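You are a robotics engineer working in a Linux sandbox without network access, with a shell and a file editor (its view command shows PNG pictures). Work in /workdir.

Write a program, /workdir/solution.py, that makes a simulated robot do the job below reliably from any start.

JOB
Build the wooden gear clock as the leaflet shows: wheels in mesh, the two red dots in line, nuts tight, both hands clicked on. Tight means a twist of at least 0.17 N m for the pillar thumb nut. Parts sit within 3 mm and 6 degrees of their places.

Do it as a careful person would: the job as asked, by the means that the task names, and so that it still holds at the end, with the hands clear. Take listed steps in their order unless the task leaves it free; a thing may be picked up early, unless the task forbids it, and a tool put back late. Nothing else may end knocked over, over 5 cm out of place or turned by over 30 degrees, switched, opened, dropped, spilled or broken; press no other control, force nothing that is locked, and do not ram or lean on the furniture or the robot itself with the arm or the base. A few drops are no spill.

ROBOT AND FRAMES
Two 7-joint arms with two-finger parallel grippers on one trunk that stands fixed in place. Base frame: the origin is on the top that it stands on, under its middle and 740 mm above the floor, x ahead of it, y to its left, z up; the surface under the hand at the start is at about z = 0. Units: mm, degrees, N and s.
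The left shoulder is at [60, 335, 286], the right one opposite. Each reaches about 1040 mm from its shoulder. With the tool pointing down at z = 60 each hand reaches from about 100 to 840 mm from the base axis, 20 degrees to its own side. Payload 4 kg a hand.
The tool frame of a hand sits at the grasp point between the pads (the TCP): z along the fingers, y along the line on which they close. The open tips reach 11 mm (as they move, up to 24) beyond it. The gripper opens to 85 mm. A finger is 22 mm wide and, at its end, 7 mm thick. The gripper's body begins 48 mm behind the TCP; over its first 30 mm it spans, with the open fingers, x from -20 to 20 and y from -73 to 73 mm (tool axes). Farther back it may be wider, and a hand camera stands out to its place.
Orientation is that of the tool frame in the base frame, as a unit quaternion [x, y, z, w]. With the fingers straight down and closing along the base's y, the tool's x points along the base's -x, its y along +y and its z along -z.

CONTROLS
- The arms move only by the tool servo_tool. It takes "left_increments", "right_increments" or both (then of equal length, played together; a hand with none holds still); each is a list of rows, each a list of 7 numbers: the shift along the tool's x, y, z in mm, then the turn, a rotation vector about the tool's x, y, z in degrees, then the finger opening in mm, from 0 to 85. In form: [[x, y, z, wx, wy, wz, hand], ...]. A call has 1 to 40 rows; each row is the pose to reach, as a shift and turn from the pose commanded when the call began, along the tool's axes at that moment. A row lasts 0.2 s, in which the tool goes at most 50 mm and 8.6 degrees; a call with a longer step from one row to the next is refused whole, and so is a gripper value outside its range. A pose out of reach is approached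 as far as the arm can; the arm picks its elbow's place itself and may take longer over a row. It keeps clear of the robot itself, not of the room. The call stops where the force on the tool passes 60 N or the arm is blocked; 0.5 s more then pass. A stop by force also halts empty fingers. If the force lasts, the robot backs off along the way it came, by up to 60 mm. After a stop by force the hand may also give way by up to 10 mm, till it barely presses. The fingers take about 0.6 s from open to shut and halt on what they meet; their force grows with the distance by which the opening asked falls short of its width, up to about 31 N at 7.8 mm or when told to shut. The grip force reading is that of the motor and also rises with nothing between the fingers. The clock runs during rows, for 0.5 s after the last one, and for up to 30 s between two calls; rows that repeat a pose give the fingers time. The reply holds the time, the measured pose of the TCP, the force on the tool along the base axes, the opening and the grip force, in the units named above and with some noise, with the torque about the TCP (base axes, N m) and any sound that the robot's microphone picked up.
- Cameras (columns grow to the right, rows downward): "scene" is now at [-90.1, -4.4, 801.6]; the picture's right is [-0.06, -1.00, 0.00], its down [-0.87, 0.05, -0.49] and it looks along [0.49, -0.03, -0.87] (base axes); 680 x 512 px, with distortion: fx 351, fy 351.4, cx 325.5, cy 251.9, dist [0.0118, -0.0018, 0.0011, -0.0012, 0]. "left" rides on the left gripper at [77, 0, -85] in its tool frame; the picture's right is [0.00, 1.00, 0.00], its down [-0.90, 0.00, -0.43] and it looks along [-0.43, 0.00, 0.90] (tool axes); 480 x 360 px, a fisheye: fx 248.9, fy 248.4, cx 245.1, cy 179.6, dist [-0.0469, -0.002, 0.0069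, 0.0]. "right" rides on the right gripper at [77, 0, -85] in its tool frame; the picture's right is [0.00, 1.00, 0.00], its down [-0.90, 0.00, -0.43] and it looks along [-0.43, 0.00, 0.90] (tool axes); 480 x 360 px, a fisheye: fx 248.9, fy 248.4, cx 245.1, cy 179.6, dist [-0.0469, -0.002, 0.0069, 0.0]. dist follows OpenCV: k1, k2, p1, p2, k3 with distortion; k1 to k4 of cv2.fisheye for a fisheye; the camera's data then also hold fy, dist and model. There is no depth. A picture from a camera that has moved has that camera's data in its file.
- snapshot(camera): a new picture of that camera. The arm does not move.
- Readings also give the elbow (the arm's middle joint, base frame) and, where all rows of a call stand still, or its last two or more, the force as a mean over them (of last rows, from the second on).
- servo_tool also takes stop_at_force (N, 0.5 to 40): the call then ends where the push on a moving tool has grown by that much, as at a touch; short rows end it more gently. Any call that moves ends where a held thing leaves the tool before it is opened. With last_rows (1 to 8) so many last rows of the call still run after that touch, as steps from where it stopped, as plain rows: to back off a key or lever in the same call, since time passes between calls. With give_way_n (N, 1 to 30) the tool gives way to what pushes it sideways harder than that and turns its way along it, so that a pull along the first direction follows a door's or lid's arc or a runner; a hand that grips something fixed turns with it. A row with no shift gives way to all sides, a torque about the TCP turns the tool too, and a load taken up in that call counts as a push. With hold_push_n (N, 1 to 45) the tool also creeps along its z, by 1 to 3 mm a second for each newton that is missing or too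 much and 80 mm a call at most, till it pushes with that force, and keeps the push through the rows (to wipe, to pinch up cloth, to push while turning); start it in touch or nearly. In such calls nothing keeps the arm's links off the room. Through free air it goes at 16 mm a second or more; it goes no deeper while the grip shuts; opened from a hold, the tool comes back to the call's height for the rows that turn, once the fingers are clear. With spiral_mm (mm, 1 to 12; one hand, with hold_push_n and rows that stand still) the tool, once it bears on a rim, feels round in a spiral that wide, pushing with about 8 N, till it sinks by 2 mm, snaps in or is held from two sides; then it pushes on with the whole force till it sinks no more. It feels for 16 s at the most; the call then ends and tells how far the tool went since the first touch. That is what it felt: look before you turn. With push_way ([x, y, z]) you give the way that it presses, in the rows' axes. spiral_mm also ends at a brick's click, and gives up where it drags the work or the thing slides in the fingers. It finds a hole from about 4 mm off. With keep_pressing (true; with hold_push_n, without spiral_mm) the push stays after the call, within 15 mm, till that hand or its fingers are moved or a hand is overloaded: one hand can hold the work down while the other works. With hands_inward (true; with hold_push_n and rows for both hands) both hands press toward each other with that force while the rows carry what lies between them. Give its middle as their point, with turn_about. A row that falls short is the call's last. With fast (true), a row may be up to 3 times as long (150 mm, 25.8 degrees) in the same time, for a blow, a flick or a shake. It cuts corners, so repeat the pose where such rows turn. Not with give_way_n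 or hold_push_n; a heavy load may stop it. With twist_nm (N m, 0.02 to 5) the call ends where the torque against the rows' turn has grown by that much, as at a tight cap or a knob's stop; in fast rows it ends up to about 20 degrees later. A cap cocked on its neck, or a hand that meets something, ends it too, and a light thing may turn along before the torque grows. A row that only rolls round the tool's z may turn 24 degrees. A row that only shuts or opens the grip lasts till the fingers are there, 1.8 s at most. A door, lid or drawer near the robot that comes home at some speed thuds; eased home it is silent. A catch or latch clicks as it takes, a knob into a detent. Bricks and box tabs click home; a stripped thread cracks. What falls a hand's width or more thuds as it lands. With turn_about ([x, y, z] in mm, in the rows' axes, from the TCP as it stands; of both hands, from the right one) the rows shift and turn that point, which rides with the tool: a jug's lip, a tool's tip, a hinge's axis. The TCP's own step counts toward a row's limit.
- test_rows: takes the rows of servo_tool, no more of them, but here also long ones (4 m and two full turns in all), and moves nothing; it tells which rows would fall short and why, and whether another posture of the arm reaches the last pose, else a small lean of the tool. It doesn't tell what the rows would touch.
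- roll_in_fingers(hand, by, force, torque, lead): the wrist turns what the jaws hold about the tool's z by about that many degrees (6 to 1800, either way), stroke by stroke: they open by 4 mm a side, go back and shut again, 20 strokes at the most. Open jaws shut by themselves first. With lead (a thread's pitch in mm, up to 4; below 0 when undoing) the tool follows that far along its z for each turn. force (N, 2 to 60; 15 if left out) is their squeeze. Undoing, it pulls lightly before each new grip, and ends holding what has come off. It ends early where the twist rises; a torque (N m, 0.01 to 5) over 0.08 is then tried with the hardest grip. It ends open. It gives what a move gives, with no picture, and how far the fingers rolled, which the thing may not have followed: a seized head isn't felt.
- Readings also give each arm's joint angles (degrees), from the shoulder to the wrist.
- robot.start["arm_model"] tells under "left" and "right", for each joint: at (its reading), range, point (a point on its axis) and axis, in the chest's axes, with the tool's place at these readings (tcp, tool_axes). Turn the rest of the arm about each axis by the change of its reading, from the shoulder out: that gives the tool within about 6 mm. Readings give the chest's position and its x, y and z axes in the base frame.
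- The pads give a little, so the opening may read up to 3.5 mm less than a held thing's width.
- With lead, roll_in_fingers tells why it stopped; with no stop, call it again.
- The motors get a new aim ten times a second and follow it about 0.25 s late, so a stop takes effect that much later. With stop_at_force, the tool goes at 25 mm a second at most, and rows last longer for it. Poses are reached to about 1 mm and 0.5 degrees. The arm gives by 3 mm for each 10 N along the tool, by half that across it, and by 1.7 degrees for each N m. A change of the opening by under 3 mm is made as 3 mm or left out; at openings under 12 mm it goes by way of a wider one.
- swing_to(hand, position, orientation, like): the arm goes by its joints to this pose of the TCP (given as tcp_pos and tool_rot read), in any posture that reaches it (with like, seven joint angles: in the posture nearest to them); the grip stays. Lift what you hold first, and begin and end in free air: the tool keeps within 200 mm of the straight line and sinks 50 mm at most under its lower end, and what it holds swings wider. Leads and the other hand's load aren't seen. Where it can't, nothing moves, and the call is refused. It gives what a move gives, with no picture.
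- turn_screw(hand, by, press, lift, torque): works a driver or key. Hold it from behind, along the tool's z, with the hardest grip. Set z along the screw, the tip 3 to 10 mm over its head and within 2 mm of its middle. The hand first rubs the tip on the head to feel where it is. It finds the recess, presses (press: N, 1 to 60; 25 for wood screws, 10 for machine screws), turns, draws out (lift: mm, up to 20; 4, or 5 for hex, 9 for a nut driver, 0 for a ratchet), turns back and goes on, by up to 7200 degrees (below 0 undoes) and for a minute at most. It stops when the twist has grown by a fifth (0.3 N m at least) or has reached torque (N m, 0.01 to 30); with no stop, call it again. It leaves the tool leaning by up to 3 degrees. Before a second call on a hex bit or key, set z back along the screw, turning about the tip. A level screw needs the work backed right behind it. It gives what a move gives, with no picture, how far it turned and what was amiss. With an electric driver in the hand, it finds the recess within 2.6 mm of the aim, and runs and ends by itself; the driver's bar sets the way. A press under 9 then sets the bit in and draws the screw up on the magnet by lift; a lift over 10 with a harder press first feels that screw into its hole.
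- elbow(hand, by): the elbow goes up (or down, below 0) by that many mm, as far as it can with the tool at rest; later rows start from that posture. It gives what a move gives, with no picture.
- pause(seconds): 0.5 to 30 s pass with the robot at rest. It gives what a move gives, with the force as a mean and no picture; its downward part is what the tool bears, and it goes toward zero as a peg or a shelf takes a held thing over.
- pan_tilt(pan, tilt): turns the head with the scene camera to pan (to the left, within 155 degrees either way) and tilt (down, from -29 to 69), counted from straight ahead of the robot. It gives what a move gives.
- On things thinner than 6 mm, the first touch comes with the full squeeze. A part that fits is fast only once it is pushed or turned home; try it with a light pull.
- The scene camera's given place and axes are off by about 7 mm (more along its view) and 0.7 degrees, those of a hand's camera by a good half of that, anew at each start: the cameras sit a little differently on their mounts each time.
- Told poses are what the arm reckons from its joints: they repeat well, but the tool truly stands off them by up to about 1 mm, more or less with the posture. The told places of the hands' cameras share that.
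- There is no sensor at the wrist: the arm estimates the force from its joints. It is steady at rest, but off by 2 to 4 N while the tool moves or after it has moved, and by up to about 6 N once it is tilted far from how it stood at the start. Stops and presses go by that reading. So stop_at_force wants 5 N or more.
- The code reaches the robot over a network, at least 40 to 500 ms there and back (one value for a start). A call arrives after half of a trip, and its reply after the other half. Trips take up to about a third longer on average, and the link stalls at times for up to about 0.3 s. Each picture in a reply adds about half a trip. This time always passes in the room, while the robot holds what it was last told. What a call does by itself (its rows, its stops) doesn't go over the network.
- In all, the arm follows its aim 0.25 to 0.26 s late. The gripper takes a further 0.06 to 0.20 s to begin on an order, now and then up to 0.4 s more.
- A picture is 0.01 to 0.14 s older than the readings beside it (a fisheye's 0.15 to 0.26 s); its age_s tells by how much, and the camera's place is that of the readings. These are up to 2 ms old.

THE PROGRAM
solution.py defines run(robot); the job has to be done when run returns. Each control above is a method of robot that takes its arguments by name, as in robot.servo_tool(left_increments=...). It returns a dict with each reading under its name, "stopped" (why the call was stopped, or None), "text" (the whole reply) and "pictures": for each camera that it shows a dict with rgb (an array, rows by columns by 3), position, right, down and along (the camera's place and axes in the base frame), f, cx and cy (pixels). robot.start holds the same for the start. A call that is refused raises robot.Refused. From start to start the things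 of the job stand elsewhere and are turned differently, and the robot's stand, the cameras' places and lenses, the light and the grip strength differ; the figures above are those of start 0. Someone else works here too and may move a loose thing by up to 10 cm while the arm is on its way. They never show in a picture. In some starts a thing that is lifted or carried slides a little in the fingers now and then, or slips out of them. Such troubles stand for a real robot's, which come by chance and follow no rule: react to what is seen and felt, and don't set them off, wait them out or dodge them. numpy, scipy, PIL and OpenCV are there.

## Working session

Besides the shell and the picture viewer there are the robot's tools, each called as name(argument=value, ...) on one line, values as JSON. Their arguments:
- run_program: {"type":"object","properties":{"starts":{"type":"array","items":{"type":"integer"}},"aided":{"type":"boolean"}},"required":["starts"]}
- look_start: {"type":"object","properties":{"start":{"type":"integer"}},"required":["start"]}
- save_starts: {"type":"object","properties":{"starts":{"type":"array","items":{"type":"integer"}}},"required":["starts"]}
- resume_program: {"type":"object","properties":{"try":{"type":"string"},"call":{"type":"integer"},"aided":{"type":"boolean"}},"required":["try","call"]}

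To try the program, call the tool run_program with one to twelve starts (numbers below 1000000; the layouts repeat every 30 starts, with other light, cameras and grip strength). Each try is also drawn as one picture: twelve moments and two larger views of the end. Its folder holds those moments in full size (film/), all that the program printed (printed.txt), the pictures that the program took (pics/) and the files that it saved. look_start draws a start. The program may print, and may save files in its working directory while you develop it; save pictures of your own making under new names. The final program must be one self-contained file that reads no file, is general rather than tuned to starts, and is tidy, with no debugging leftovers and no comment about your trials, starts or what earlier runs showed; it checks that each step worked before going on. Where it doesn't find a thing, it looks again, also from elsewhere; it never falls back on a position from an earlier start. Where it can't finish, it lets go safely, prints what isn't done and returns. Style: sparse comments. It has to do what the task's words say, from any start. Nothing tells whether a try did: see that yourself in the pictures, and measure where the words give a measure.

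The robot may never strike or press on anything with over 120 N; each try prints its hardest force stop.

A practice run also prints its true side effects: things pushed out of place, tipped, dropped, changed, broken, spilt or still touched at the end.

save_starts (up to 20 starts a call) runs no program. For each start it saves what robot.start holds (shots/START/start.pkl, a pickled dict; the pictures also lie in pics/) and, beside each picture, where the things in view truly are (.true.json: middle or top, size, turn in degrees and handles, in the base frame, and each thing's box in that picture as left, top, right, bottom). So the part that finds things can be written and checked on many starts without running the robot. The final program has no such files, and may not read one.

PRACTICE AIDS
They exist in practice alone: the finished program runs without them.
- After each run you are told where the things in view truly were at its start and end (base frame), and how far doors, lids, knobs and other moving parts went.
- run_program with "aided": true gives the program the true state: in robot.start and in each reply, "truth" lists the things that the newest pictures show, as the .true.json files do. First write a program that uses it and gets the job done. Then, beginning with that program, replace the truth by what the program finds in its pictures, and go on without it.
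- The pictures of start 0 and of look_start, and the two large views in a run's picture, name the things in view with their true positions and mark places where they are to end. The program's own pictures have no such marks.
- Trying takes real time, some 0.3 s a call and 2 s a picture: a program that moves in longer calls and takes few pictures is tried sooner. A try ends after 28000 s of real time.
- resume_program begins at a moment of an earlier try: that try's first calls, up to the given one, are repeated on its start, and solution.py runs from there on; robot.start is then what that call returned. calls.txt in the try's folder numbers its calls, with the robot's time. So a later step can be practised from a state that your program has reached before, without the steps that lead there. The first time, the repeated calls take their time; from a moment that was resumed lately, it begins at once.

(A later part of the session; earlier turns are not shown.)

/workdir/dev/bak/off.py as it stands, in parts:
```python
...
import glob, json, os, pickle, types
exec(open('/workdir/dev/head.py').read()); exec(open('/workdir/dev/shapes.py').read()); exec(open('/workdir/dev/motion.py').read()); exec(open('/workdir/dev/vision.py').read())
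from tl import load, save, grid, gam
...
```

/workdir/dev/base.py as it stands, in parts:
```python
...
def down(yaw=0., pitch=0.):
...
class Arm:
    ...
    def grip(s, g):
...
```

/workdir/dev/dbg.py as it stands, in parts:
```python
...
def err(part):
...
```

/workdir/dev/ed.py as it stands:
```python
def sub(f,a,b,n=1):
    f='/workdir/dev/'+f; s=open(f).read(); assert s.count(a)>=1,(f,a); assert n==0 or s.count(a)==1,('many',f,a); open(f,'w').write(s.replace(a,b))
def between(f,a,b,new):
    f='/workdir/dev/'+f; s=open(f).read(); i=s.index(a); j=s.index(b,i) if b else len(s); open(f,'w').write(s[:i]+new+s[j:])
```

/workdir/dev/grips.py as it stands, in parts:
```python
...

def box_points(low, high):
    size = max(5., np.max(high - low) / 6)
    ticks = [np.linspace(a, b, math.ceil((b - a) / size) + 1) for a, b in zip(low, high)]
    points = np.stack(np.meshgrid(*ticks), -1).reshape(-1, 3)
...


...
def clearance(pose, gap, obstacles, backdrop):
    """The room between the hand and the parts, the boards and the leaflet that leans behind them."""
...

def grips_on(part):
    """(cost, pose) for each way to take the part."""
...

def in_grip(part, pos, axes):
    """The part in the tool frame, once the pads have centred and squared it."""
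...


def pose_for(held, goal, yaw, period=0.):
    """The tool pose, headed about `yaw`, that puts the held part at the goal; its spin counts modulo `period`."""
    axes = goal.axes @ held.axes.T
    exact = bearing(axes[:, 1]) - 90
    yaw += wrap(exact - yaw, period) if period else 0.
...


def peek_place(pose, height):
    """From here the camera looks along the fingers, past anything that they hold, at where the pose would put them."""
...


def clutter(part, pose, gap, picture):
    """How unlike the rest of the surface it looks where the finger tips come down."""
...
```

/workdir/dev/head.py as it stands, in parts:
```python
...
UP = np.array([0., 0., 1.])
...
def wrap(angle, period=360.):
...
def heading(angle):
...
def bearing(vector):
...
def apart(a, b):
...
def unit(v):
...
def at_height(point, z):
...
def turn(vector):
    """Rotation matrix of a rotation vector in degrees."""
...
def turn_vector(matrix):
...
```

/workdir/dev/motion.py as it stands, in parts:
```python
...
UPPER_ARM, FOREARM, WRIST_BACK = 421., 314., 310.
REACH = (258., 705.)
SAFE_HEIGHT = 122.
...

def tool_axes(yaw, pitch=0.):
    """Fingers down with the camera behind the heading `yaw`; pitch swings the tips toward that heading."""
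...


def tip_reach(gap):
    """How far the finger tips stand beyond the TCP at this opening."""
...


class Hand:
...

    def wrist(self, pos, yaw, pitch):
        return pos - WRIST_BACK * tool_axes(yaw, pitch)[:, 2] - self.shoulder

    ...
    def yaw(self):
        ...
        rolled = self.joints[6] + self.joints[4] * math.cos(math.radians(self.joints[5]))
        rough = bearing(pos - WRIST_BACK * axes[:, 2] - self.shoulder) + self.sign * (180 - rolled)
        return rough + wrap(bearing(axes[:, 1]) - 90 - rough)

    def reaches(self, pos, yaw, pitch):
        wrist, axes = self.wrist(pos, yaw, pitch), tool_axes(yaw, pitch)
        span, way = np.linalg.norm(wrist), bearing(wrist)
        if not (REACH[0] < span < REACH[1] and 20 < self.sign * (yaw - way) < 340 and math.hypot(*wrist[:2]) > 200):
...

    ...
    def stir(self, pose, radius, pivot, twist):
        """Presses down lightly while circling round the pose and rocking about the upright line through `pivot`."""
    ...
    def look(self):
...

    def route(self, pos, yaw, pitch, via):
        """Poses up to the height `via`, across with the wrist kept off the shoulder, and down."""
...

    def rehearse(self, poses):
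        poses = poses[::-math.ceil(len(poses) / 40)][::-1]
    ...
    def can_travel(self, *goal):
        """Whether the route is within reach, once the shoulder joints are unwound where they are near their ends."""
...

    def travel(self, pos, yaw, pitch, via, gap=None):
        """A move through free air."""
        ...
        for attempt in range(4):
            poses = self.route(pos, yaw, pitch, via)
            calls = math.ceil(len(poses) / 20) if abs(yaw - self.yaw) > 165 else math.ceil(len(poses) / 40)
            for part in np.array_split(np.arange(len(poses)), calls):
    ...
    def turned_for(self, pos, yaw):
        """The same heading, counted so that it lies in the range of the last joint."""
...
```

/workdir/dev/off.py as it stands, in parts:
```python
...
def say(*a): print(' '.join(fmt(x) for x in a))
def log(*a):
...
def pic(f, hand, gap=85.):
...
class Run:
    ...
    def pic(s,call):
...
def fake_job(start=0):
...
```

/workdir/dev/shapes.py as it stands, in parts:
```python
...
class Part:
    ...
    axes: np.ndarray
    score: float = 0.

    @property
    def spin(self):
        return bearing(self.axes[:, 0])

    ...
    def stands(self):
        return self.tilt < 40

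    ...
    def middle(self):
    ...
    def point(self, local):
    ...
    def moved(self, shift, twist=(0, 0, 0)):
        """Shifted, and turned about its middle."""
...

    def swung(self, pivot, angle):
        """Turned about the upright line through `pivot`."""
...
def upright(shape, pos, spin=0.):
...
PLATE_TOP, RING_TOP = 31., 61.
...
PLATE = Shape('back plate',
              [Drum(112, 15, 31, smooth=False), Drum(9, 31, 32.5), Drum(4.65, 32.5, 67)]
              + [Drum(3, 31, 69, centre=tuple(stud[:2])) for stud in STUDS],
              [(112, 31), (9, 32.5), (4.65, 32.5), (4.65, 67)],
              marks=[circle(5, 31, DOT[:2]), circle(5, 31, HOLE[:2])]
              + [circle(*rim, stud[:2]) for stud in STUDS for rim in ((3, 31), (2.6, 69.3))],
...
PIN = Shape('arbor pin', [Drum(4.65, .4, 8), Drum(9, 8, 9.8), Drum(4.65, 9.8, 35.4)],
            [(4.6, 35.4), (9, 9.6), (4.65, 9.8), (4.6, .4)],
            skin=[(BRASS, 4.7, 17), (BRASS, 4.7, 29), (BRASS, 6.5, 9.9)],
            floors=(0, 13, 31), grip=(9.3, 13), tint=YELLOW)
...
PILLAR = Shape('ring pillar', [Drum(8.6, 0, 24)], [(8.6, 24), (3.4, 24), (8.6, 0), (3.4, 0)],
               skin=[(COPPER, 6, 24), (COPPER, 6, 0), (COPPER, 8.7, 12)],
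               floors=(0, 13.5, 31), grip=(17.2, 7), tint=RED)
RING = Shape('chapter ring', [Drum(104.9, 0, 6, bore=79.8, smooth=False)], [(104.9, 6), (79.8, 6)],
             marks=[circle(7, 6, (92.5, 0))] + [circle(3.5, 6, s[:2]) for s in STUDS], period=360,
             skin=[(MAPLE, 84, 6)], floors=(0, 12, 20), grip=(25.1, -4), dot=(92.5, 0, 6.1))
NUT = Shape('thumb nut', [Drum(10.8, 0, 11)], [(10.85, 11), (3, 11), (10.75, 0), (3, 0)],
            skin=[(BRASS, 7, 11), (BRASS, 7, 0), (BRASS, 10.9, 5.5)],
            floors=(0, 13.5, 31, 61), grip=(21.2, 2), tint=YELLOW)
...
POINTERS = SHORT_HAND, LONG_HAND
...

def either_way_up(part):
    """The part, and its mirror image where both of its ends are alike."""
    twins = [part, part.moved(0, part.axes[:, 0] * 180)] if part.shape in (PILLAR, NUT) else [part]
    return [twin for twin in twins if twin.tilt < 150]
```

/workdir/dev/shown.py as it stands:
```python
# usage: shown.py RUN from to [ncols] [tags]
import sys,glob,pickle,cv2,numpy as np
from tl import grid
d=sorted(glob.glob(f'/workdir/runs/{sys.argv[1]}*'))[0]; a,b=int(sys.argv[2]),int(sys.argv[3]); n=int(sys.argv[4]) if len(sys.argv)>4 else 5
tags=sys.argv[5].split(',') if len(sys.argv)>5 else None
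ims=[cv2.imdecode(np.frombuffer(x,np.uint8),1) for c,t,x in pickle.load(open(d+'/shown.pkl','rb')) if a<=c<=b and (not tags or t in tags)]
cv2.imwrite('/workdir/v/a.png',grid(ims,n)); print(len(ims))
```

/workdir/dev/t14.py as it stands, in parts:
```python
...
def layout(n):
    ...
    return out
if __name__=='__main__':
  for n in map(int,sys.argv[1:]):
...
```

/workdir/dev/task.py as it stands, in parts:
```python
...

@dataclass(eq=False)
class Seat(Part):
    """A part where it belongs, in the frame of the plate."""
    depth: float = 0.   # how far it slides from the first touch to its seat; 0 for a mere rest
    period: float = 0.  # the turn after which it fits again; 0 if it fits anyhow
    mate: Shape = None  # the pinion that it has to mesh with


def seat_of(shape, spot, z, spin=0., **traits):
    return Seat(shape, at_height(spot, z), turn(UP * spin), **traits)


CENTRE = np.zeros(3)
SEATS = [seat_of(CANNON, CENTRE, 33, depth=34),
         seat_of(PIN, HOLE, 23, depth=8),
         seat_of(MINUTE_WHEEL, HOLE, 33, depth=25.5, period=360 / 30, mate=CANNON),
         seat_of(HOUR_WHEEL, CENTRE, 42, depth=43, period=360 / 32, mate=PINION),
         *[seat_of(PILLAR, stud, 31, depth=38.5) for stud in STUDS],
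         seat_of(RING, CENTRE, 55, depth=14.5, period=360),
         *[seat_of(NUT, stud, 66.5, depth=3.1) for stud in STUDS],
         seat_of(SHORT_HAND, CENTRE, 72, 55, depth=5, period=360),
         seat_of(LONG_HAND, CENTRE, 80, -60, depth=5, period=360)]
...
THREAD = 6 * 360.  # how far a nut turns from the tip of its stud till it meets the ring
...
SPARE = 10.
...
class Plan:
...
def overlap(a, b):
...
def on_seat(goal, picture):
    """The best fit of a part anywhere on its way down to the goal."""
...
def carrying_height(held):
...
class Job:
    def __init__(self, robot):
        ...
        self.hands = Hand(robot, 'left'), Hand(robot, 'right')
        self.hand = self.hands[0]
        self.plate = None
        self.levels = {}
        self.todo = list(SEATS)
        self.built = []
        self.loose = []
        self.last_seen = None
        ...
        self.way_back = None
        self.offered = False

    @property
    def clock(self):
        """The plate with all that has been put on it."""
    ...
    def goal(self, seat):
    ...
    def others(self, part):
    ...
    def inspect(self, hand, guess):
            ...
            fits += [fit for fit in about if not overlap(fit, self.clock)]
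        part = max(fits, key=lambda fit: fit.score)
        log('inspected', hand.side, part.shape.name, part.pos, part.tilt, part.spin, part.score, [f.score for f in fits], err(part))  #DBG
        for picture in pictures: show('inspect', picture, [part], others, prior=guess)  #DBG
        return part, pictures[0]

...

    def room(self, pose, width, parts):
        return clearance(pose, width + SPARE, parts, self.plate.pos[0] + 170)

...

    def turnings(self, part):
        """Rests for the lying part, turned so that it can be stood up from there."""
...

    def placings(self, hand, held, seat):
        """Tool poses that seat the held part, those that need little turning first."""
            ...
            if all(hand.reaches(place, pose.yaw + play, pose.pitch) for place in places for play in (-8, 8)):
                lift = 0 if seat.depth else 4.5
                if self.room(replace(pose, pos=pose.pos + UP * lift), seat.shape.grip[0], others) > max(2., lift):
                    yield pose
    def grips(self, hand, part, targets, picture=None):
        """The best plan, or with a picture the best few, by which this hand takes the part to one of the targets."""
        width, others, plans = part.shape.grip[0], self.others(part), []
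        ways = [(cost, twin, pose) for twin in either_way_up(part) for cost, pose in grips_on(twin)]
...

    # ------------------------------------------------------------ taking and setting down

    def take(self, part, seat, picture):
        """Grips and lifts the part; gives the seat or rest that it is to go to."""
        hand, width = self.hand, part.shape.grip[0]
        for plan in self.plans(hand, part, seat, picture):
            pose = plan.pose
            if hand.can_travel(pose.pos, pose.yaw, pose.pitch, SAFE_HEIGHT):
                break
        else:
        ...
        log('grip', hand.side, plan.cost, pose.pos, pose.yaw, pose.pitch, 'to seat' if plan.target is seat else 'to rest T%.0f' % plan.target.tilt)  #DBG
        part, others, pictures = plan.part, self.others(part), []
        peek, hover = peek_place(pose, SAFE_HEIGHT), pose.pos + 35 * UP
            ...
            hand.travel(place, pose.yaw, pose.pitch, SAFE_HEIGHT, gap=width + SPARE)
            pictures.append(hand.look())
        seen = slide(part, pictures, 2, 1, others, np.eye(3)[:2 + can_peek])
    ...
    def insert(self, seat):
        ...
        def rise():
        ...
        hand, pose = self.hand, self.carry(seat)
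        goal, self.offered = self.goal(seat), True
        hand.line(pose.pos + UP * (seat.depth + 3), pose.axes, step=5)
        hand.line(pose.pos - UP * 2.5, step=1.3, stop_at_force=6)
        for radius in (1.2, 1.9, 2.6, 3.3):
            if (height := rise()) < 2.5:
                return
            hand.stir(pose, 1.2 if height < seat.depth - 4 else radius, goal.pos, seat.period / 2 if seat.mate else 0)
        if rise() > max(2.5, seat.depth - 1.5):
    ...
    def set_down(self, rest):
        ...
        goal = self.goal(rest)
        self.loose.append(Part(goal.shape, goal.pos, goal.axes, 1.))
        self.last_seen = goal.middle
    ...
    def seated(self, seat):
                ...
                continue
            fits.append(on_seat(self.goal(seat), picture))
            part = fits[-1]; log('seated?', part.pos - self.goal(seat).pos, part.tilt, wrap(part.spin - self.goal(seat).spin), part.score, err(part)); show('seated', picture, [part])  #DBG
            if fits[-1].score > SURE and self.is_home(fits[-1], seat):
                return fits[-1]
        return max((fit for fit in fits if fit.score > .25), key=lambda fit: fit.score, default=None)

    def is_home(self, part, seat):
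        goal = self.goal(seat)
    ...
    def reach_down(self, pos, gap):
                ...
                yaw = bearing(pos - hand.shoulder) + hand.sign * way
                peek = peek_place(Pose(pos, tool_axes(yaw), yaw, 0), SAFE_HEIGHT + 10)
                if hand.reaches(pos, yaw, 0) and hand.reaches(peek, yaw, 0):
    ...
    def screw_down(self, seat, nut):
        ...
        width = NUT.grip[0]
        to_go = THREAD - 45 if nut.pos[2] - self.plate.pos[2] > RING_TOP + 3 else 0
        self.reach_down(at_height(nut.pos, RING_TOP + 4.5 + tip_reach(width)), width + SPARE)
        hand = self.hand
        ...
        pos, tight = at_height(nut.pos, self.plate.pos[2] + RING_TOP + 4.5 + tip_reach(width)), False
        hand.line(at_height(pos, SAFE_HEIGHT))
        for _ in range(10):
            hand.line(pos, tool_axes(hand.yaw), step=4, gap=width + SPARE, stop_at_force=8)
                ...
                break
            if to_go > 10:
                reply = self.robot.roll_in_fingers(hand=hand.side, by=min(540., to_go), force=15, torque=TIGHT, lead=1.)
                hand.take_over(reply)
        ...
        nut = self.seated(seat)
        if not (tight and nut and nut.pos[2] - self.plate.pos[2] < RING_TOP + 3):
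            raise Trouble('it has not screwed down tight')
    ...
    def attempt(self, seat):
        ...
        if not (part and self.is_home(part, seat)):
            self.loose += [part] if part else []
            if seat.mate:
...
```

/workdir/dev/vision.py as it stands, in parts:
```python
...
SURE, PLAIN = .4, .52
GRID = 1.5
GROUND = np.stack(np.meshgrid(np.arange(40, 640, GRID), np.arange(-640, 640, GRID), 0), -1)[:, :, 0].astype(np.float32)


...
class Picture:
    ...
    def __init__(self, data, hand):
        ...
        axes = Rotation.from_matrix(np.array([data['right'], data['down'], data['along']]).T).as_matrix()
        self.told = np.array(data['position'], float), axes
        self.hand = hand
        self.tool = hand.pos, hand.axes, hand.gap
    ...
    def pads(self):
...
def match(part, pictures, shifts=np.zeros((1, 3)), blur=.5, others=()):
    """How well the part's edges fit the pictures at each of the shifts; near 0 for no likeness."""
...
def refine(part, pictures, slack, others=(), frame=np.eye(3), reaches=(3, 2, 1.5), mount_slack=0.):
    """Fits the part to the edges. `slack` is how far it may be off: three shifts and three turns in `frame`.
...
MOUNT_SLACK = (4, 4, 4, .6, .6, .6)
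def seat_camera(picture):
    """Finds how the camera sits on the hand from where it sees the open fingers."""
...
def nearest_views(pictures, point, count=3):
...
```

```bash
cd /workdir/dev; python3 - <<'E'
from ed import *
sub('vision.py',"""        self.told = np.array(data['position'], float), axes
""","""        self.told = hand.pos - axes @ TCP_IN_VIEW, axes
""")
sub('vision.py',"""GRID = 1.5
""","""GRID = 1.5
TCP_IN_VIEW = np.array([0., 33.2, 109.2])
""")
E
cat > t25.py <<'E'
from off import *
import re
for d in sorted(glob.glob('/workdir/runs/030_*')):
    r=Run(os.path.basename(d)); ks=sorted(r.meta)
    for side in ('left',):
        l=[l for l in open(d+'/log.txt') if 'calibrated '+side in l][-1]; n=int(l.split()[0]); m=re.findall(r'\[(.*?)\]',l)
        plate=upright(PLATE,np.array(m[1].split(),float),float(l.split(']')[2].split()[0]))
        K=[k for k in ks if r.meta[k]['side']==side and k<=n]; P=[r.pic(k) for k in K]; h=P[0].hand; h.mount=np.zeros(6)
        for p in P: p.hand=h
        s=seat_camera(P[0]); top=plate.point(31*UP)
        views=P[-4:]+nearest_views(P[:-4],top,2)
        plate=refine(plate, views, [5, 5, 5, .3, .3, 3], reaches=(7, 5, 3, 2, 1.5, 1.5), mount_slack=MOUNT_SLACK)
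        say(r.name[-2:],s,h.mount,plate.tilt,[match(plate,[v])[0] for v in views],[match(v.pads(),[v])[0] for v in views],err(plate))
E
python3 t25.py | cut -c1-200; python3 shown.py 030_start53 1087 1114 4
```

```text
31 0.89 [-1.92 1.44 1.67 -0.19 -0.00 -0.31] 0.13 [0.79 0.79 0.80 0.76 0.79 0.76] [0.84 0.89 0.82 0.89 0.85 0.88] ERR[-0.30 0.00 -0.20] T0 S-0.1
34 0.90 [0.08 1.72 9.26 -0.62 -0.15 0.22] 0.12 [0.80 0.80 0.83 0.77 0.72 0.76] [0.85 0.90 0.84 0.92 0.93 0.89] ERR[0.40 0.90 -0.20] T0 S0.1
38 0.89 [-0.96 -3.79 -1.58 0.07 -0.23 -0.24] 0.08 [0.80 0.82 0.81 0.81 0.70 0.78] [0.84 0.90 0.81 0.89 0.92 0.89] ERR[-0.40 -0.30 -0.50] T0 S0.2
43 0.87 [-0.27 -3.06 3.67 -0.42 0.39 -0.29] 0.12 [0.76 0.77 0.74 0.76 0.70 0.69] [0.86 0.87 0.84 0.87 0.89 0.87] ERR[-0.20 0.10 0.00] T0 S-0.0
45 0.89 [-0.41 -3.64 -3.04 -0.08 -0.25 0.23] 0.07 [0.80 0.81 0.81 0.79 0.72 0.78] [0.89 0.89 0.87 0.90 0.91 0.90] ERR[0.30 -0.60 0.10] T0 S-0.5
47 0.91 [-2.16 -3.15 -7.16 0.07 -0.30 -0.17] 0.09 [0.76 0.77 0.77 0.80 0.76 0.78] [0.91 0.89 0.90 0.90 0.88 0.89] ERR[0.10 0.00 0.10] T0 S-0.1
48 0.86 [-1.15 0.31 -9.19 0.16 0.12 -0.14] 0.17 [0.75 0.77 0.77 0.73 0.70 0.67] [0.82 0.86 0.82 0.87 0.88 0.89] ERR[-0.20 -0.30 -0.00] T0 S0.2
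53 0.86 [-0.69 1.94 -0.81 -0.26 -0.23 0.16] 0.13 [0.72 0.74 0.73 0.74 0.67 0.65] [0.84 0.87 0.83 0.88 0.90 0.88] ERR[0.00 0.20 0.00] T0 S-0.3
55 0.92 [-1.02 -5.04 1.87 0.23 0.14 -0.08] 0.16 [0.80 0.83 0.84 0.80 0.82] [0.83 0.91 0.88 0.92 0.92] ERR[-0.10 0.00 0.10] T0 S-0.0
56 0.91 [0.15 3.83 -2.00 0.04 0.16 0.05] 0.06 [0.82 0.80 0.84 0.79 0.78 0.75] [0.85 0.90 0.85 0.91 0.90 0.89] ERR[0.30 -1.00 0.50] T0 S-0.2
63 0.87 [1.61 4.33 1.56 0.06 0.11 -0.14] 0.04 [0.77 0.77 0.78 0.74 0.72 0.74] [0.86 0.85 0.85 0.87 0.83 0.85] ERR[0.80 0.40 -0.60] T0 S0.5
80 0.88 [-0.49 0.87 -2.17 0.26 -0.00 0.07] 0.09 [0.72 0.73 0.73 0.73 0.65 0.69] [0.85 0.87 0.86 0.88 0.87 0.85] ERR[0.20 -0.20 -0.20] T0 S-0.4
8
```

View /workdir/v/a.png

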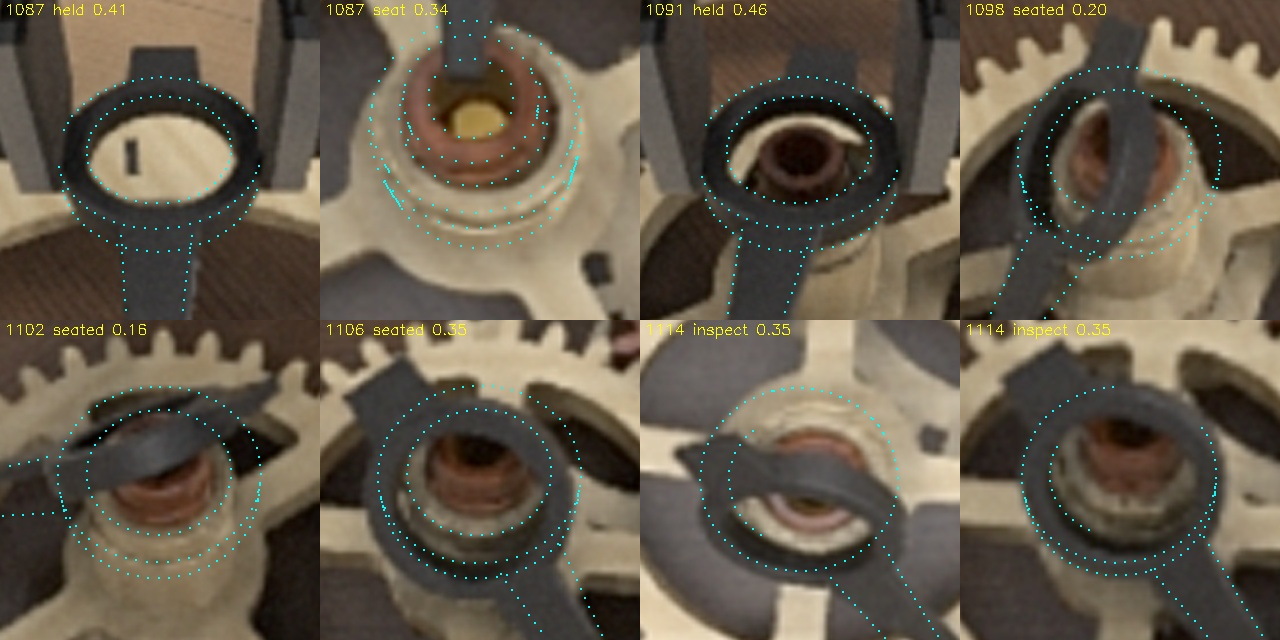

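```bash
cd /workdir/runs; for f in */log.txt; do awk -v f=${f%/log.txt} '/ closed /{c=$1} /== step/{n=$6" "$7} /left the tool|oops it slipped/{ if($1!=last){print f, n, "calls since grip", $1-c, $6,$7,$8; want=1}; last=$1} /inspected/{ if(want){ sub(/.*inspected/,""); print "      ->", substr($0,1,60), substr($0,index($0,"ERR")); want=0}}' $f; done | cut -c1-140 | head -50; grep -A3 "^835 " 030_start48/log.txt | cut -c1-120 | tail -3; grep " rise " 030_start48/log.txt | tail -1; python3 - <<'E'
import glob,re
x=[]
for d in glob.glob('/workdir/runs/030*/log.txt'):
    name=None;seq=[]
    for l in open(d):
        if '== step' in l: name=l
        if ' rise ' in l and 'nut' in name: seq.append(float(re.search(r'rise \[\S+ \S+ (\S+)\]',l).group(1)))
        elif seq and '!' not in l: x.append(seq); seq=[]
print(sorted(x))
E
```

```text
018_start33 long hand calls since grip 4 in row 11
018_start40 cannon pinion calls since grip 1 in row 3
022_start80 hour wheel calls since grip 6 thud | stopped
      ->  left hour wheel [378.9 238.2 17.2] 3.93 -13.4 0.59 [0.59] E ERR[0.80 2.60 -2.40] T9 S-10.4
030_start31 ring pillar calls since grip 3 in row 5
      ->  right ring pillar [247.8 -335.5 14.9] 0.00 -0.00 0.79 [0.79 ERR[-0.20 -0.50 -0.10] T0
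030_start31 chapter ring calls since grip 6 in row 4
      ->  right chapter ring [398.3 -278.7 20.1] 0.00 1.28 0.96 [0.96 ERR[0.30 -0.70 0.10] T0 S0.3
030_start34 minute wheel calls since grip 3 in row 5
      ->  left minute wheel [229.9 249.3 20.3] 0.00 -2.88 0.86 [0.86] ERR[-1.10 -0.70 0.40] T0 S-2.9
030_start34 thumb nut calls since grip 3 in row 6
      ->  right thumb nut [179.0 -481.4 -0.01] 0.00 -0.00 0.81 [0.81] ERR[-0.00 0.60 -0.50] T0
030_start53 short hand calls since grip 13 in row 2
      ->  right short hand [219.6 -21.9 62.7] 0.00 -3.54 0.35 [0.35 0 ERR[-3.50 0.00 -3.30] T50 S15.5
030_start63 short hand calls since grip 3 in row 5
      ->  right short hand [369.0 -247.9 18.4] 0.00 22.0 0.56 [0.56]  ERR[-1.30 0.40 -1.60] T0 S0.0
030_start80 arbor pin calls since grip 6 in row 1
      ->  left arbor pin [269.1 266.8 24.2] 100.1 -75.1 0.53 [0.23 0. ERR[-0.80 1.10 2.10] T99
837 1178s    rise [0.22 0.30 -2.65] [0.10 1.10 2.00] False
843 1183s    plate [0.49 -0.05 0.00] -0.25 0.69 ERR[-0.40 1.00 0.30] T0 S-0.0
843 1183s seated? [0.09 -0.18 -5.59] 0.00 0.00 0.71 ERR[0.40 0.90 0.70] T180
837 1178s    rise [0.22 0.30 -2.65] [0.10 1.10 2.00] False
[[-2.65], [-1.05], [-0.65], [-0.46], [-0.29], [-0.26], [-0.2], [-0.11], [0.12], [0.13], [0.25], [0.28], [0.31], [0.34], [0.38], [0.46], [0.69], [0.75], [0.94], [0.97], [1.12], [1.16], [1.27], [1.28], [1.38], [1.47], [1.66], [1.87], [2.52, 2.42], [2.69, 2.69, -0.71], [2.73, -0.37], [2.94, -0.06], [3.03, 0.33], [3.25, 2.65, -0.55], [3.28, 0.47], [3.66, 3.36, 3.46, 0.46], [3.67, 3.57, 0.47], [3.68, 1.28], [5.0, 5.1, 4.9, 1.71], [5.14, -1.38], [5.69, 5.29, 5.39, 2.49]]
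```

```bash
cd /workdir/dev; mkdir -p v030 && cp head.py shapes.py vision.py motion.py grips.py task.py v030/; cat ed.py; python3 - <<'E'
from ed import *
f='motion.py'
between(f,'def tool_axes','def tip_reach','''def tool_axes(yaw, pitch=0., roll=0.):
    """Fingers down with the camera behind the heading `yaw`; pitch swings the tips toward it, roll to its left."""
    return turn([0, 0, yaw]) @ turn([roll, 0, 0]) @ turn([0, 180 - pitch, 0])


def pitch_of(axes):
    return math.degrees(math.atan2(-axes[2, 0], -axes[2, 2]))


def slope(direction):
    return math.degrees(math.asin(np.clip(direction[2], -1, 1)))


''')
between(f,'    def wrist(self','    @property\n    def yaw','''    def wrist(self, pos, axes):
        return pos - WRIST_BACK * axes[:, 2] - self.shoulder

''')
sub(f,"rough = bearing(pos - WRIST_BACK * axes[:, 2] - self.shoulder) +","rough = bearing(self.wrist(pos, axes)) +")
sub(f,'''    def reaches(self, pos, yaw, pitch):
        wrist, axes = self.wrist(pos, yaw, pitch), tool_axes(yaw, pitch)
''','''    def reaches(self, pos, yaw, pitch, roll=0.):
        axes = tool_axes(yaw, pitch, roll)
        wrist = self.wrist(pos, axes)
''')
between(f,'    def route(self','    def rehearse','''    def route(self, pos, yaw, pitch, via, roll=0.):
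        """Poses up to the height `via`, across with the wrist kept off the shoulder, and down."""
        start, axes = self.aim
        angles0, angles1 = np.array([self.yaw, pitch_of(axes), slope(axes[:, 1])]), np.array([yaw, pitch, roll], float)
        first, last = at_height(start, max(start[2], via)), at_height(pos, max(pos[2], via))
        wrist0, wrist1 = self.wrist(first, axes), self.wrist(last, tool_axes(*angles1))
        nearest = min(REACH[0] + 10, np.linalg.norm(wrist0), np.linalg.norm(wrist1))
        narrowest = min(220, math.hypot(*wrist0[:2]), math.hypot(*wrist1[:2]))
        turn0, turn1 = angles0[0] - bearing(wrist0), yaw - bearing(wrist1)
        shares = np.linspace(0, 1, 81)[1:]
        dense = [(start + t * (first - start), angles0) for t in shares[3::4]]
        for t in shares:
            wrist, angles = wrist0 + t * (wrist1 - wrist0), angles0 + t * (angles1 - angles0)
            wrist[2] = self.wrist(first + t * (last - first), tool_axes(*angles))[2]
            least = max(narrowest, math.sqrt(max(0., nearest ** 2 - wrist[2] ** 2)))
            wrist[:2] *= max(1., least / math.hypot(*wrist[:2]))
            angles[0] = bearing(wrist) + turn0 + t * (turn1 - turn0)
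            dense.append((self.shoulder + wrist + WRIST_BACK * tool_axes(*angles)[:, 2], angles))
        dense += [(last + t * (pos - last), angles1) for t in shares[3::4]]
        poses = [self.aim]
        dense = [(place, tool_axes(*angles)) for place, angles in dense]
        for i, (here, ahead) in enumerate(zip(dense, dense[1:])):
            place, axes = poses[-1]
            far = np.linalg.norm(ahead[0] - place) > 42 or np.linalg.norm(turn_vector(ahead[1] @ axes.T)) > 7.9
            if far or i in (19, 99) and np.linalg.norm(here[0] - place) > 5:
                poses.append(here)
        return poses[1:] + dense[-1:]

''')
sub(f,'''    def travel(self, pos, yaw, pitch, via, gap=None):''','''    def travel(self, pos, yaw, pitch, via, roll=0., gap=None):''')
sub(f,"poses = self.route(pos, yaw, pitch, via)\n","poses = self.route(pos, yaw, pitch, via, roll)\n")
E
grep -n "\.pitch\|\.wrist(" motion.py task.py grips.py | cut -c1-170
```

```text
def sub(f,a,b,n=1):
    f='/workdir/dev/'+f; s=open(f).read(); assert s.count(a)>=1,(f,a); assert n==0 or s.count(a)==1,('many',f,a); open(f,'w').write(s.replace(a,b))
def between(f,a,b,new):
    f='/workdir/dev/'+f; s=open(f).read(); i=s.index(a); j=s.index(b,i) if b else len(s); open(f,'w').write(s[:i]+new+s[j:])
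motion.py:67:        rough = bearing(self.wrist(pos, axes)) + self.sign * (180 - rolled)
motion.py:72:        wrist = self.wrist(pos, axes)
motion.py:138:        wrist0, wrist1 = self.wrist(first, axes), self.wrist(last, tool_axes(*angles1))
motion.py:146:            wrist[2] = self.wrist(first + t * (last - first), tool_axes(*angles))[2]
task.py:270:            if pose.pitch > (25 if seat.depth else 62) or pose.pitch < (-25 if seat.depth else -68):
task.py:274:            if all(hand.reaches(place, pose.yaw + play, pose.pitch) for place in places for play in (-8, 8)):
task.py:287:            if not all(hand.reaches(pose.pos + UP * lift, pose.yaw, pose.pitch) for lift in (0, 50)):
task.py:293:            cost += abs(pose.yaw - hand.yaw) / 25 + 3 * max(0., 5 - room) + .4 * max(0., pose.pitch)
task.py:297:                cost += 8 * (not hand.reaches(peek_place(pose, SAFE_HEIGHT), pose.yaw, pose.pitch))
task.py:321:            if hand.can_travel(pose.pos, pose.yaw, pose.pitch, SAFE_HEIGHT):
task.py:327:        log('grip', hand.side, plan.cost, pose.pos, pose.yaw, pose.pitch, 'to seat' if plan.target is seat else 'to rest T%.0f' % plan.target.tilt)  #DBG
task.py:330:        can_peek = hand.reaches(peek, pose.yaw, pose.pitch) and hand.can_travel(peek, pose.yaw, pose.pitch, SAFE_HEIGHT)
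task.py:332:            hand.travel(place, pose.yaw, pose.pitch, SAFE_HEIGHT, gap=width + SPARE)
task.py:383:                if all(hand.can_travel(p, pose.yaw, pose.pitch, height) for p in (peek_place(pose, height), pose.pos)):
task.py:388:            hand.travel(peek_place(pose, height), pose.yaw, pose.pitch, height)
task.py:396:            if not hand.reaches(pose.pos, pose.yaw, pose.pitch):
task.py:430:        log('set down', hand.load.pos - self.goal(rest).pos, hand.force, bool(hand.stopped), pose.yaw, pose.pitch)  #DBG
task.py:454:                hand.travel(pose.pos + 20 * UP, pose.yaw, pose.pitch, carrying_height(hand.held))
grips.py:32:    if abs(pose.pitch) > 15:
```

```bash
cd /workdir/dev; python3 - <<'E'
from ed import *
f='shapes.py'
sub(f,"""    score: float = 0.

    @property
    def spin""","""    score: float = 0.
    oriented: bool = False  # where both ends look alike: whether it is known which is the top

    @property
    def spin""")
sub(f,"return self.tilt < 40","return self.tilt < (40 if self.shape.tint else 70)")
sub(f,"""    def swung(self""","""    def upended(self):
        return self.moved(0, self.axes[:, 0] * 180)

    def swung(self""")
between(f,'def either_way_up',None,'''def either_way_up(part):
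    """The part, and the same upended where it lies on its side with no telling which end is the top."""
    return [part, part.upended()] if part.shape in (PILLAR, NUT) and not (part.oriented or part.stands) else [part]
''')
f='grips.py'
between(f,'@dataclass\nclass Pose','def box_points','''@dataclass
class Pose:
    pos: np.ndarray
    axes: np.ndarray
    yaw: float
    width: float = 0.  # between the pads

    @property
    def pitch(self):
        return pitch_of(self.axes)

    @property
    def roll(self):
        return slope(self.axes[:, 1])

    def backed_off(self, distance):
        """The place from which the pads come down on both sides of the part."""
        return self.pos + distance * unit(UP - self.axes[:, 1] * self.axes[2, 1])


''')
between(f,'def grips_on','def in_grip','''def closing_lines(part):
    """(cost, direction in which the pads close, offset from the part's axis) for each way across the part."""
    if not part.stands:
        return [(0, side * unit(np.cross(UP, part.axes[:, 2])), 0) for side in (1, -1)]
    if part.shape is RING:
        return [(0, side * out, 92.35 * out) for out in heading(np.arange(0., 360, 15)) @ part.axes.T for side in (1, -1)]
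    if part.shape in POINTERS:
        swings = range(-30, 31, 10) if part.tilt > 15 else [0]
        return [(abs(swing) / 2, part.axes @ heading(side + swing), 0) for side in (90, -90) for swing in swings]
    return [(0, line, 0) for line in heading(np.arange(0., 360, 7.5)) @ part.axes.T]


def grips_on(part):
    """(cost, pose) for each way to take the part."""
    part = part.upended() if part.tilt > 150 and part.shape is NUT else part
    width, lowest = part.shape.grip
    axis, tip = part.axes[:, 2], tip_reach(width)
    for (cost, line, off), pitch in product(closing_lines(part), range(-48, 49, 8) if part.stands else range(-65, 45, 5)):
        yaw, roll = bearing(line) - 90, slope(line)
        axes = tool_axes(yaw, pitch, roll)
        across, along = axes[:, 0], axes[:, 2]
        lean = math.degrees(math.asin(np.clip(across @ axis, -1, 1)))
        if along @ axis > .65 or abs(roll) > 42 or part.shape.period == 360 and abs(lean) > 17 + part.tilt / 3:
            continue
        # The corner of the pads that is nearest to the foot goes down to `lowest`.
        corner = part.pos + off + axis * (lowest + 1.8 * part.shape.radius * max(0., along @ axis))
        if part.stands:
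            sideways = 11 * max(0., 1 - abs(lean) / 25)
            corner -= np.sign(lean) * sideways * (across - axis * (across @ axis))
        pos = corner + np.sign(lean) * 11 * across - tip * along
        if not part.stands:
            lift = unit(UP - axis * axis[2])
            floor = max(part.bottom + 2.5, part.middle[2] - 9)
            pos += lift * (floor - (pos + tip * along)[2] + 11 * abs(across[2])) / lift[2]
        yield cost + math.hypot(pitch, lean, 1.5 * roll), Pose(pos, axes, yaw, width)


def flange_grips(pin):
    """Ways to take the lying pin by its flange: good enough to lay it down elsewhere."""
    flange = PIN.drums[1]
    for (_, line, _), pitch in product(closing_lines(pin), range(-60, 45, 5)):
        axes = tool_axes(bearing(line) - 90, pitch)
        place = [6.5 * np.clip(pitch / 25, -1, 1), 0, tip_reach(2 * flange.radius) - 5]
        pos = pin.point(UP * (flange.low + flange.high) / 2) - axes @ place
        yield 70 + abs(pitch), Pose(pos, axes, bearing(line) - 90, 2 * flange.radius)


''')
between(f,'    axes = goal.axes @ held.axes.T\n','def peek_place','''    spins = [0.] if goal.stands else [side - bearing(held.axes[1]) for side in (90, -90)]
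    axes = min((goal.axes @ turn(UP * spin) @ held.axes.T for spin in spins), key=lambda axes: axes[2, 2])
    exact = bearing(axes[:, 1]) - 90
    yaw += wrap(exact - yaw, period) if period else 0.
    axes = turn(UP * (yaw - exact)) @ axes
    return Pose(goal.pos - axes @ held.pos, axes, yaw)


''')
sub(f,"if abs(pose.pitch) > 15:","if pose.axes[2, 2] > -.96:")
f='task.py'
between(f,'    def turnings','    def placings','''    def turnings(self, shape):
        """Rests for a part on its side, turned so that it can be stood up from there."""
        rests, options = self.rests(shape), []
        for rest, angle in product(rests, range(0, 360, 30)):
            laid = Seat(shape, rest.pos, turn(UP * angle) @ turn([0, shape.lying_tilt, 0]), oriented=True, period=360)
            laid = laid.moved(rest.pos - at_height(laid.middle, laid.bottom))
            costs = [plan.cost for hand in self.hands for plan in self.grips(hand, self.goal(laid), rests)]
            options += [(min(costs), laid)] if costs else []
        return [laid for _, laid in sorted(options, key=lambda option: option[0])]

''')
sub(f,"""                lift = 0 if seat.depth else 4.5
                if self.room(replace(pose, pos=pose.pos + UP * lift), seat.shape.grip[0], others) > max(2., lift):""",
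"""                lift, width = 0 if seat.depth else 4.5, seat.shape.grip[0] if seat.stands else 2 * seat.shape.radius
                if self.room(replace(pose, pos=pose.pos + UP * lift, width=width), others) > max(2., lift):""")
sub(f,"""    def room(self, pose, width, parts):
        return clearance(pose, width + SPARE,""","""    def room(self, pose, parts):
        return clearance(pose, pose.width + SPARE,""")
between(f,'        width, others, plans = part','    # ------------------------------------------------------------ taking','''        others, plans = self.others(part), []
        ways = [(cost, twin, pose) for twin in either_way_up(part) for cost, pose in grips_on(twin)]
        if part.shape is PIN and not any(target.stands for target in targets):
            ways += [(cost, part, pose) for cost, pose in flange_grips(part)]
        for cost, twin, pose in sorted(ways, key=lambda way: way[0]):
            if len(plans) >= (40 if picture else 1):
                break
            pose.yaw = hand.turned_for(pose.pos, pose.yaw)
            if not all(hand.reaches(pose.pos + UP * lift, pose.yaw, pose.pitch, pose.roll) for lift in (0, 50)):
                continue
            room, held = self.room(pose, others), in_grip(twin, pose.pos, pose.axes)
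            target = room > 1 and next((target for target in targets if any(self.placings(hand, held, target))), None)
            if not target:
                continue
            cost += abs(pose.yaw - hand.yaw) / 25 + 3 * max(0., 5 - room) + .4 * max(0., pose.pitch)
            cost += sum(40 for side, yaw in self.failed_grips if side == hand.side and abs(wrap(yaw - pose.yaw, 180)) < 25)
            if picture:
                cost += 40 * clutter(twin, pose, pose.width + SPARE, picture)
                cost += 8 * (not hand.reaches(peek_place(pose, SAFE_HEIGHT), pose.yaw, pose.pitch, pose.roll))
            plans.append(Plan(cost, twin, pose, target))
        return sorted(plans, key=lambda plan: plan.cost)

    def plans(self, hand, part, seat, picture=None):
        """Ways to the seat; then to a rest for a better grip; then to a rest from which it can be stood up."""
        for stage in (0, 1) if part.stands else (1, 2):
            targets = [seat] if stage == 0 else self.rests(part.shape) if stage == 1 else self.turnings(part.shape)
            for plan in self.grips(hand, part, targets, picture):
                yield replace(plan, cost=plan.cost + 120 * stage)

    def effort(self, hand, part, seat):
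        cost = next((plan.cost for plan in self.plans(hand, part, seat)), 900)
        refusals = sum(side == hand.side for side, _ in self.failed_grips)
        return cost + apart(part.pos, hand.shoulder) / 12 + 30 * refusals

''')
sub(f,"""        hand, width = self.hand, part.shape.grip[0]
        for plan in self.plans(hand, part, seat, picture):
            pose = plan.pose
            if hand.can_travel(pose.pos, pose.yaw, pose.pitch, SAFE_HEIGHT):
                break""","""        hand = self.hand
        for plan in self.plans(hand, part, seat, picture):
            pose = plan.pose
            way = pose.yaw, pose.pitch, SAFE_HEIGHT, pose.roll
            if hand.can_travel(pose.pos, *way):
                break""")
sub(f,"pose.pos, pose.yaw, pose.pitch, 'to seat'","pose.pos, pose.yaw, pose.pitch, pose.roll, pose.width, 'to seat'")
between(f,"        part, others, pictures = plan.part","            pictures.append(hand.look())","""        part, width, others, pictures = plan.part, pose.width, self.others(part), []
        peek, hover = peek_place(pose, SAFE_HEIGHT), pose.backed_off(35)
        can_peek = hand.reaches(peek, pose.yaw, pose.pitch, pose.roll) and hand.can_travel(peek, *way)
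        for place in (peek, hover) if can_peek else (hover,):
            hand.travel(place, *way, gap=width + SPARE)
""")
sub(f,"self.loose.append(Part(goal.shape, goal.pos, goal.axes, 1.))","self.loose.append(Part(goal.shape, goal.pos, goal.axes, 1., hand.held.oriented))")
sub(f,"hand.travel(pose.pos + 20 * UP, pose.yaw, pose.pitch, carrying_height(hand.held))","hand.travel(pose.pos + 20 * UP, pose.yaw, pose.pitch, carrying_height(hand.held), pose.roll)")
sub(f,"Pose(pos, tool_axes(yaw), yaw, 0)","Pose(pos, tool_axes(yaw), yaw)")
between(f,"        for radius in (1.2, 1.9, 2.6, 3.3):","            hand.stir(","""        first = rise()
        for radius in (1.2, 1.9, 2.6, 3.3):
            if (height := rise()) < max(min(2.5, seat.depth - 1.9), first - seat.depth + 1.1):
                return
""")
sub(f,"""        part = max(fits, key=lambda fit: fit.score)
        log('inspected'""","""        part = max(fits, key=lambda fit: fit.score)
        if guess.oriented and overlap(part, guess) and abs(part.axes[:, 2] @ guess.axes[:, 2]) > .7:
            part = replace(part if part.axes[:, 2] @ guess.axes[:, 2] > 0 else part.upended(), oriented=True)
        log('inspected'""")
E
grep -n "oriented" *.py | grep -v "^t[0-9]" | cut -c1-160
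```

```text
shapes.py:55:    oriented: bool = False  # where both ends look alike: whether it is known which is the top
shapes.py:236:    return [part, part.upended()] if part.shape in (PILLAR, NUT) and not (part.oriented or part.stands) else [part]
task.py:214:        if guess.oriented and overlap(part, guess) and abs(part.axes[:, 2] @ guess.axes[:, 2]) > .7:
task.py:215:            part = replace(part if part.axes[:, 2] @ guess.axes[:, 2] > 0 else part.upended(), oriented=True)
task.py:259:            laid = Seat(shape, rest.pos, turn(UP * angle) @ turn([0, shape.lying_tilt, 0]), oriented=True, period=360)
task.py:436:        self.loose.append(Part(goal.shape, goal.pos, goal.axes, 1., hand.held.oriented))
```

```bash
cd /workdir/dev; python3 - <<'E'
from ed import *
f='task.py'
sub(f,"""        self.offered = False

""","""        self.offered = False  # whether the part in hand has been tried on its seat
        self.wound = False    # whether the nut has been turned on its stud since

""")
sub(f,"goal, self.offered = self.goal(seat), True","goal, self.offered, self.wound = self.goal(seat), True, False")
sub(f,"""            fits.append(on_seat(self.goal(seat), picture))
            part = fits[-1]; log(""","""            part = on_seat(self.goal(seat), picture)
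            if shape is NUT and not self.wound and self.thread_left(part) < 2.5:
                # A nut that has slid down its stud unturned is upside down.
                part = replace(part.upended(), oriented=True)
            fits.append(part)
            log(""")
sub(f,"""            if fits[-1].score > SURE and self.is_home(fits[-1], seat):
                return fits[-1]""","""            if part.score > SURE and self.is_home(part, seat):
                return part""")
sub(f,"""    def is_home(self""","""    def thread_left(self, nut):
        return nut.pos[2] - self.plate.pos[2] - RING_TOP

    def is_home(self""")
sub(f,"""        to_go = THREAD - 45 if nut.pos[2] - self.plate.pos[2] > RING_TOP + 3 else 0
""","""        to_go = 360 * (self.thread_left(nut) - 2) if self.wound else THREAD - 45
""")
sub(f,"""        hand.line(at_height(pos, SAFE_HEIGHT))
        for _ in range(10):""","""        hand.line(at_height(pos, SAFE_HEIGHT))
        for _ in range(10):""")
sub(f,"""                break
            if to_go > 10:""","""                break
            self.wound = True
            if to_go > 10:""")
sub(f,"if not (tight and nut and nut.pos[2] - self.plate.pos[2] < RING_TOP + 3):","if not (tight and nut and self.thread_left(nut) < 3):")
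sub(f,"self.loose += [part] if part else []","self.loose += [replace(part, score=1.)] if part else []")
E
cat > t26.py <<'E'
from t14 import *
def desc(job,h,part,seat):
    p=next(job.plans(h,part,seat),None)
    if not p: return h.side[0]+' none',None
    held=in_grip(p.part,p.pose.pos,p.pose.axes); q=next(job.placings(h,held,p.target))
    return '%s c%.0f y%.0f p%.0f r%.0f w%.0f -> %s y%.0f p%.0f'%(h.side[0],p.cost,p.pose.yaw,p.pose.pitch,p.pose.roll,p.pose.width,'seat' if p.target is seat else 'rest T%.0f'%p.target.tilt,q.yaw,q.pitch),p
def chain(job,part,seat):
    for k in range(4):
        t=time.time(); R=[desc(job,h,part,seat) for h in job.hands]; print('    ',' | '.join(r[0] for r in R),'%.0fs'%(time.time()-t))
        P=[r[1] for r in R if r[1]]
        if not P: return
        p=min(P,key=lambda p:p.cost)
        if p.target is seat: return
        g=job.goal(p.target); part=Part(g.shape,g.pos,g.axes,1.,part.oriented)
if __name__=='__main__':
  for run,call in (('030_start45',139),('030_start80',176)):
    r=Run(run); c=[c for c in r.cases if c['tag']=='inspect' and c['call']==call][0]; n=int(run[-2:])%30
    job=fake_job(n); L=layout(n); job.plate=L[0]; job.built=c['built']; job.loose=[o for o in c['others'][1:]]
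    print(run,c['part'].middle,c['part'].tilt); chain(job,c['part'],SEATS[1])
  for n in (18,25,0):
    job=fake_job(n); L=layout(n); job.plate=L[0]
    for i in (8,9,10):
        job.built=[upright(s.shape,at_height(s.pos,61) if s.shape is NUT else s.pos,0) for s in SEATS[:i]]
        g=job.goal(SEATS[i]); part=replace(upright(NUT,at_height(g.pos,61)).upended(),oriented=True,score=1.)
        print('flip',n,i,part.middle); chain(job,part,SEATS[i])
E
timeout 550 python3 t26.py | cut -c1-170 | head -60
```

```text
030_start45 [177.96 253.94  15.4 ] 126.06517043558196
     l c349 y185 p25 r0 w18 -> rest T101 y246 p50 | r c213 y-175 p-65 r0 w9 -> rest T0 y-255 p61 1s
     l c4 y201 p0 r0 w9 -> seat y90 p0 | r c3 y-159 p0 r0 w9 -> seat y-90 p0 0s
030_start80 [267.68 283.13  20.15] 100.25747170583385
     l c341 y97 p15 r0 w18 -> rest T101 y94 p14 | r c317 y-263 p0 r0 w18 -> rest T101 y-266 p-1 1s
     l c199 y94 p-50 r0 w9 -> rest T0 y75 p51 | r c216 y-86 p35 r0 w9 -> rest T0 y-90 p-66 0s
     l c1 y116 p0 r0 w9 -> seat y90 p0 | r c6 y-244 p0 r0 w9 -> seat y-90 p0 0s
flip 18 8 [ 329.26 -130.54   66.5 ]
     l none | r none 19s
flip 18 9 [290.5   24.92  66.5 ]
     l none | r none 21s
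flip 18 10 [175.25 -86.38  66.5 ]
     l none | r none 19s
flip 25 8 [148.35 -26.92  66.5 ]
     l none | r none 17s
flip 25 9 [ 195.19 -180.13   66.5 ]
     l none | r none 15s
flip 25 10 [304.46 -62.96  66.5 ]
     l none | r none 18s
flip 0 8 [364.69 -28.81  66.5 ]
     l none | r none 18s
flip 0 9 [334.12 128.46  66.5 ]
     l none | r none 18s
flip 0 10 [213.2   23.35  66.5 ]
     l none | r none 20s
```

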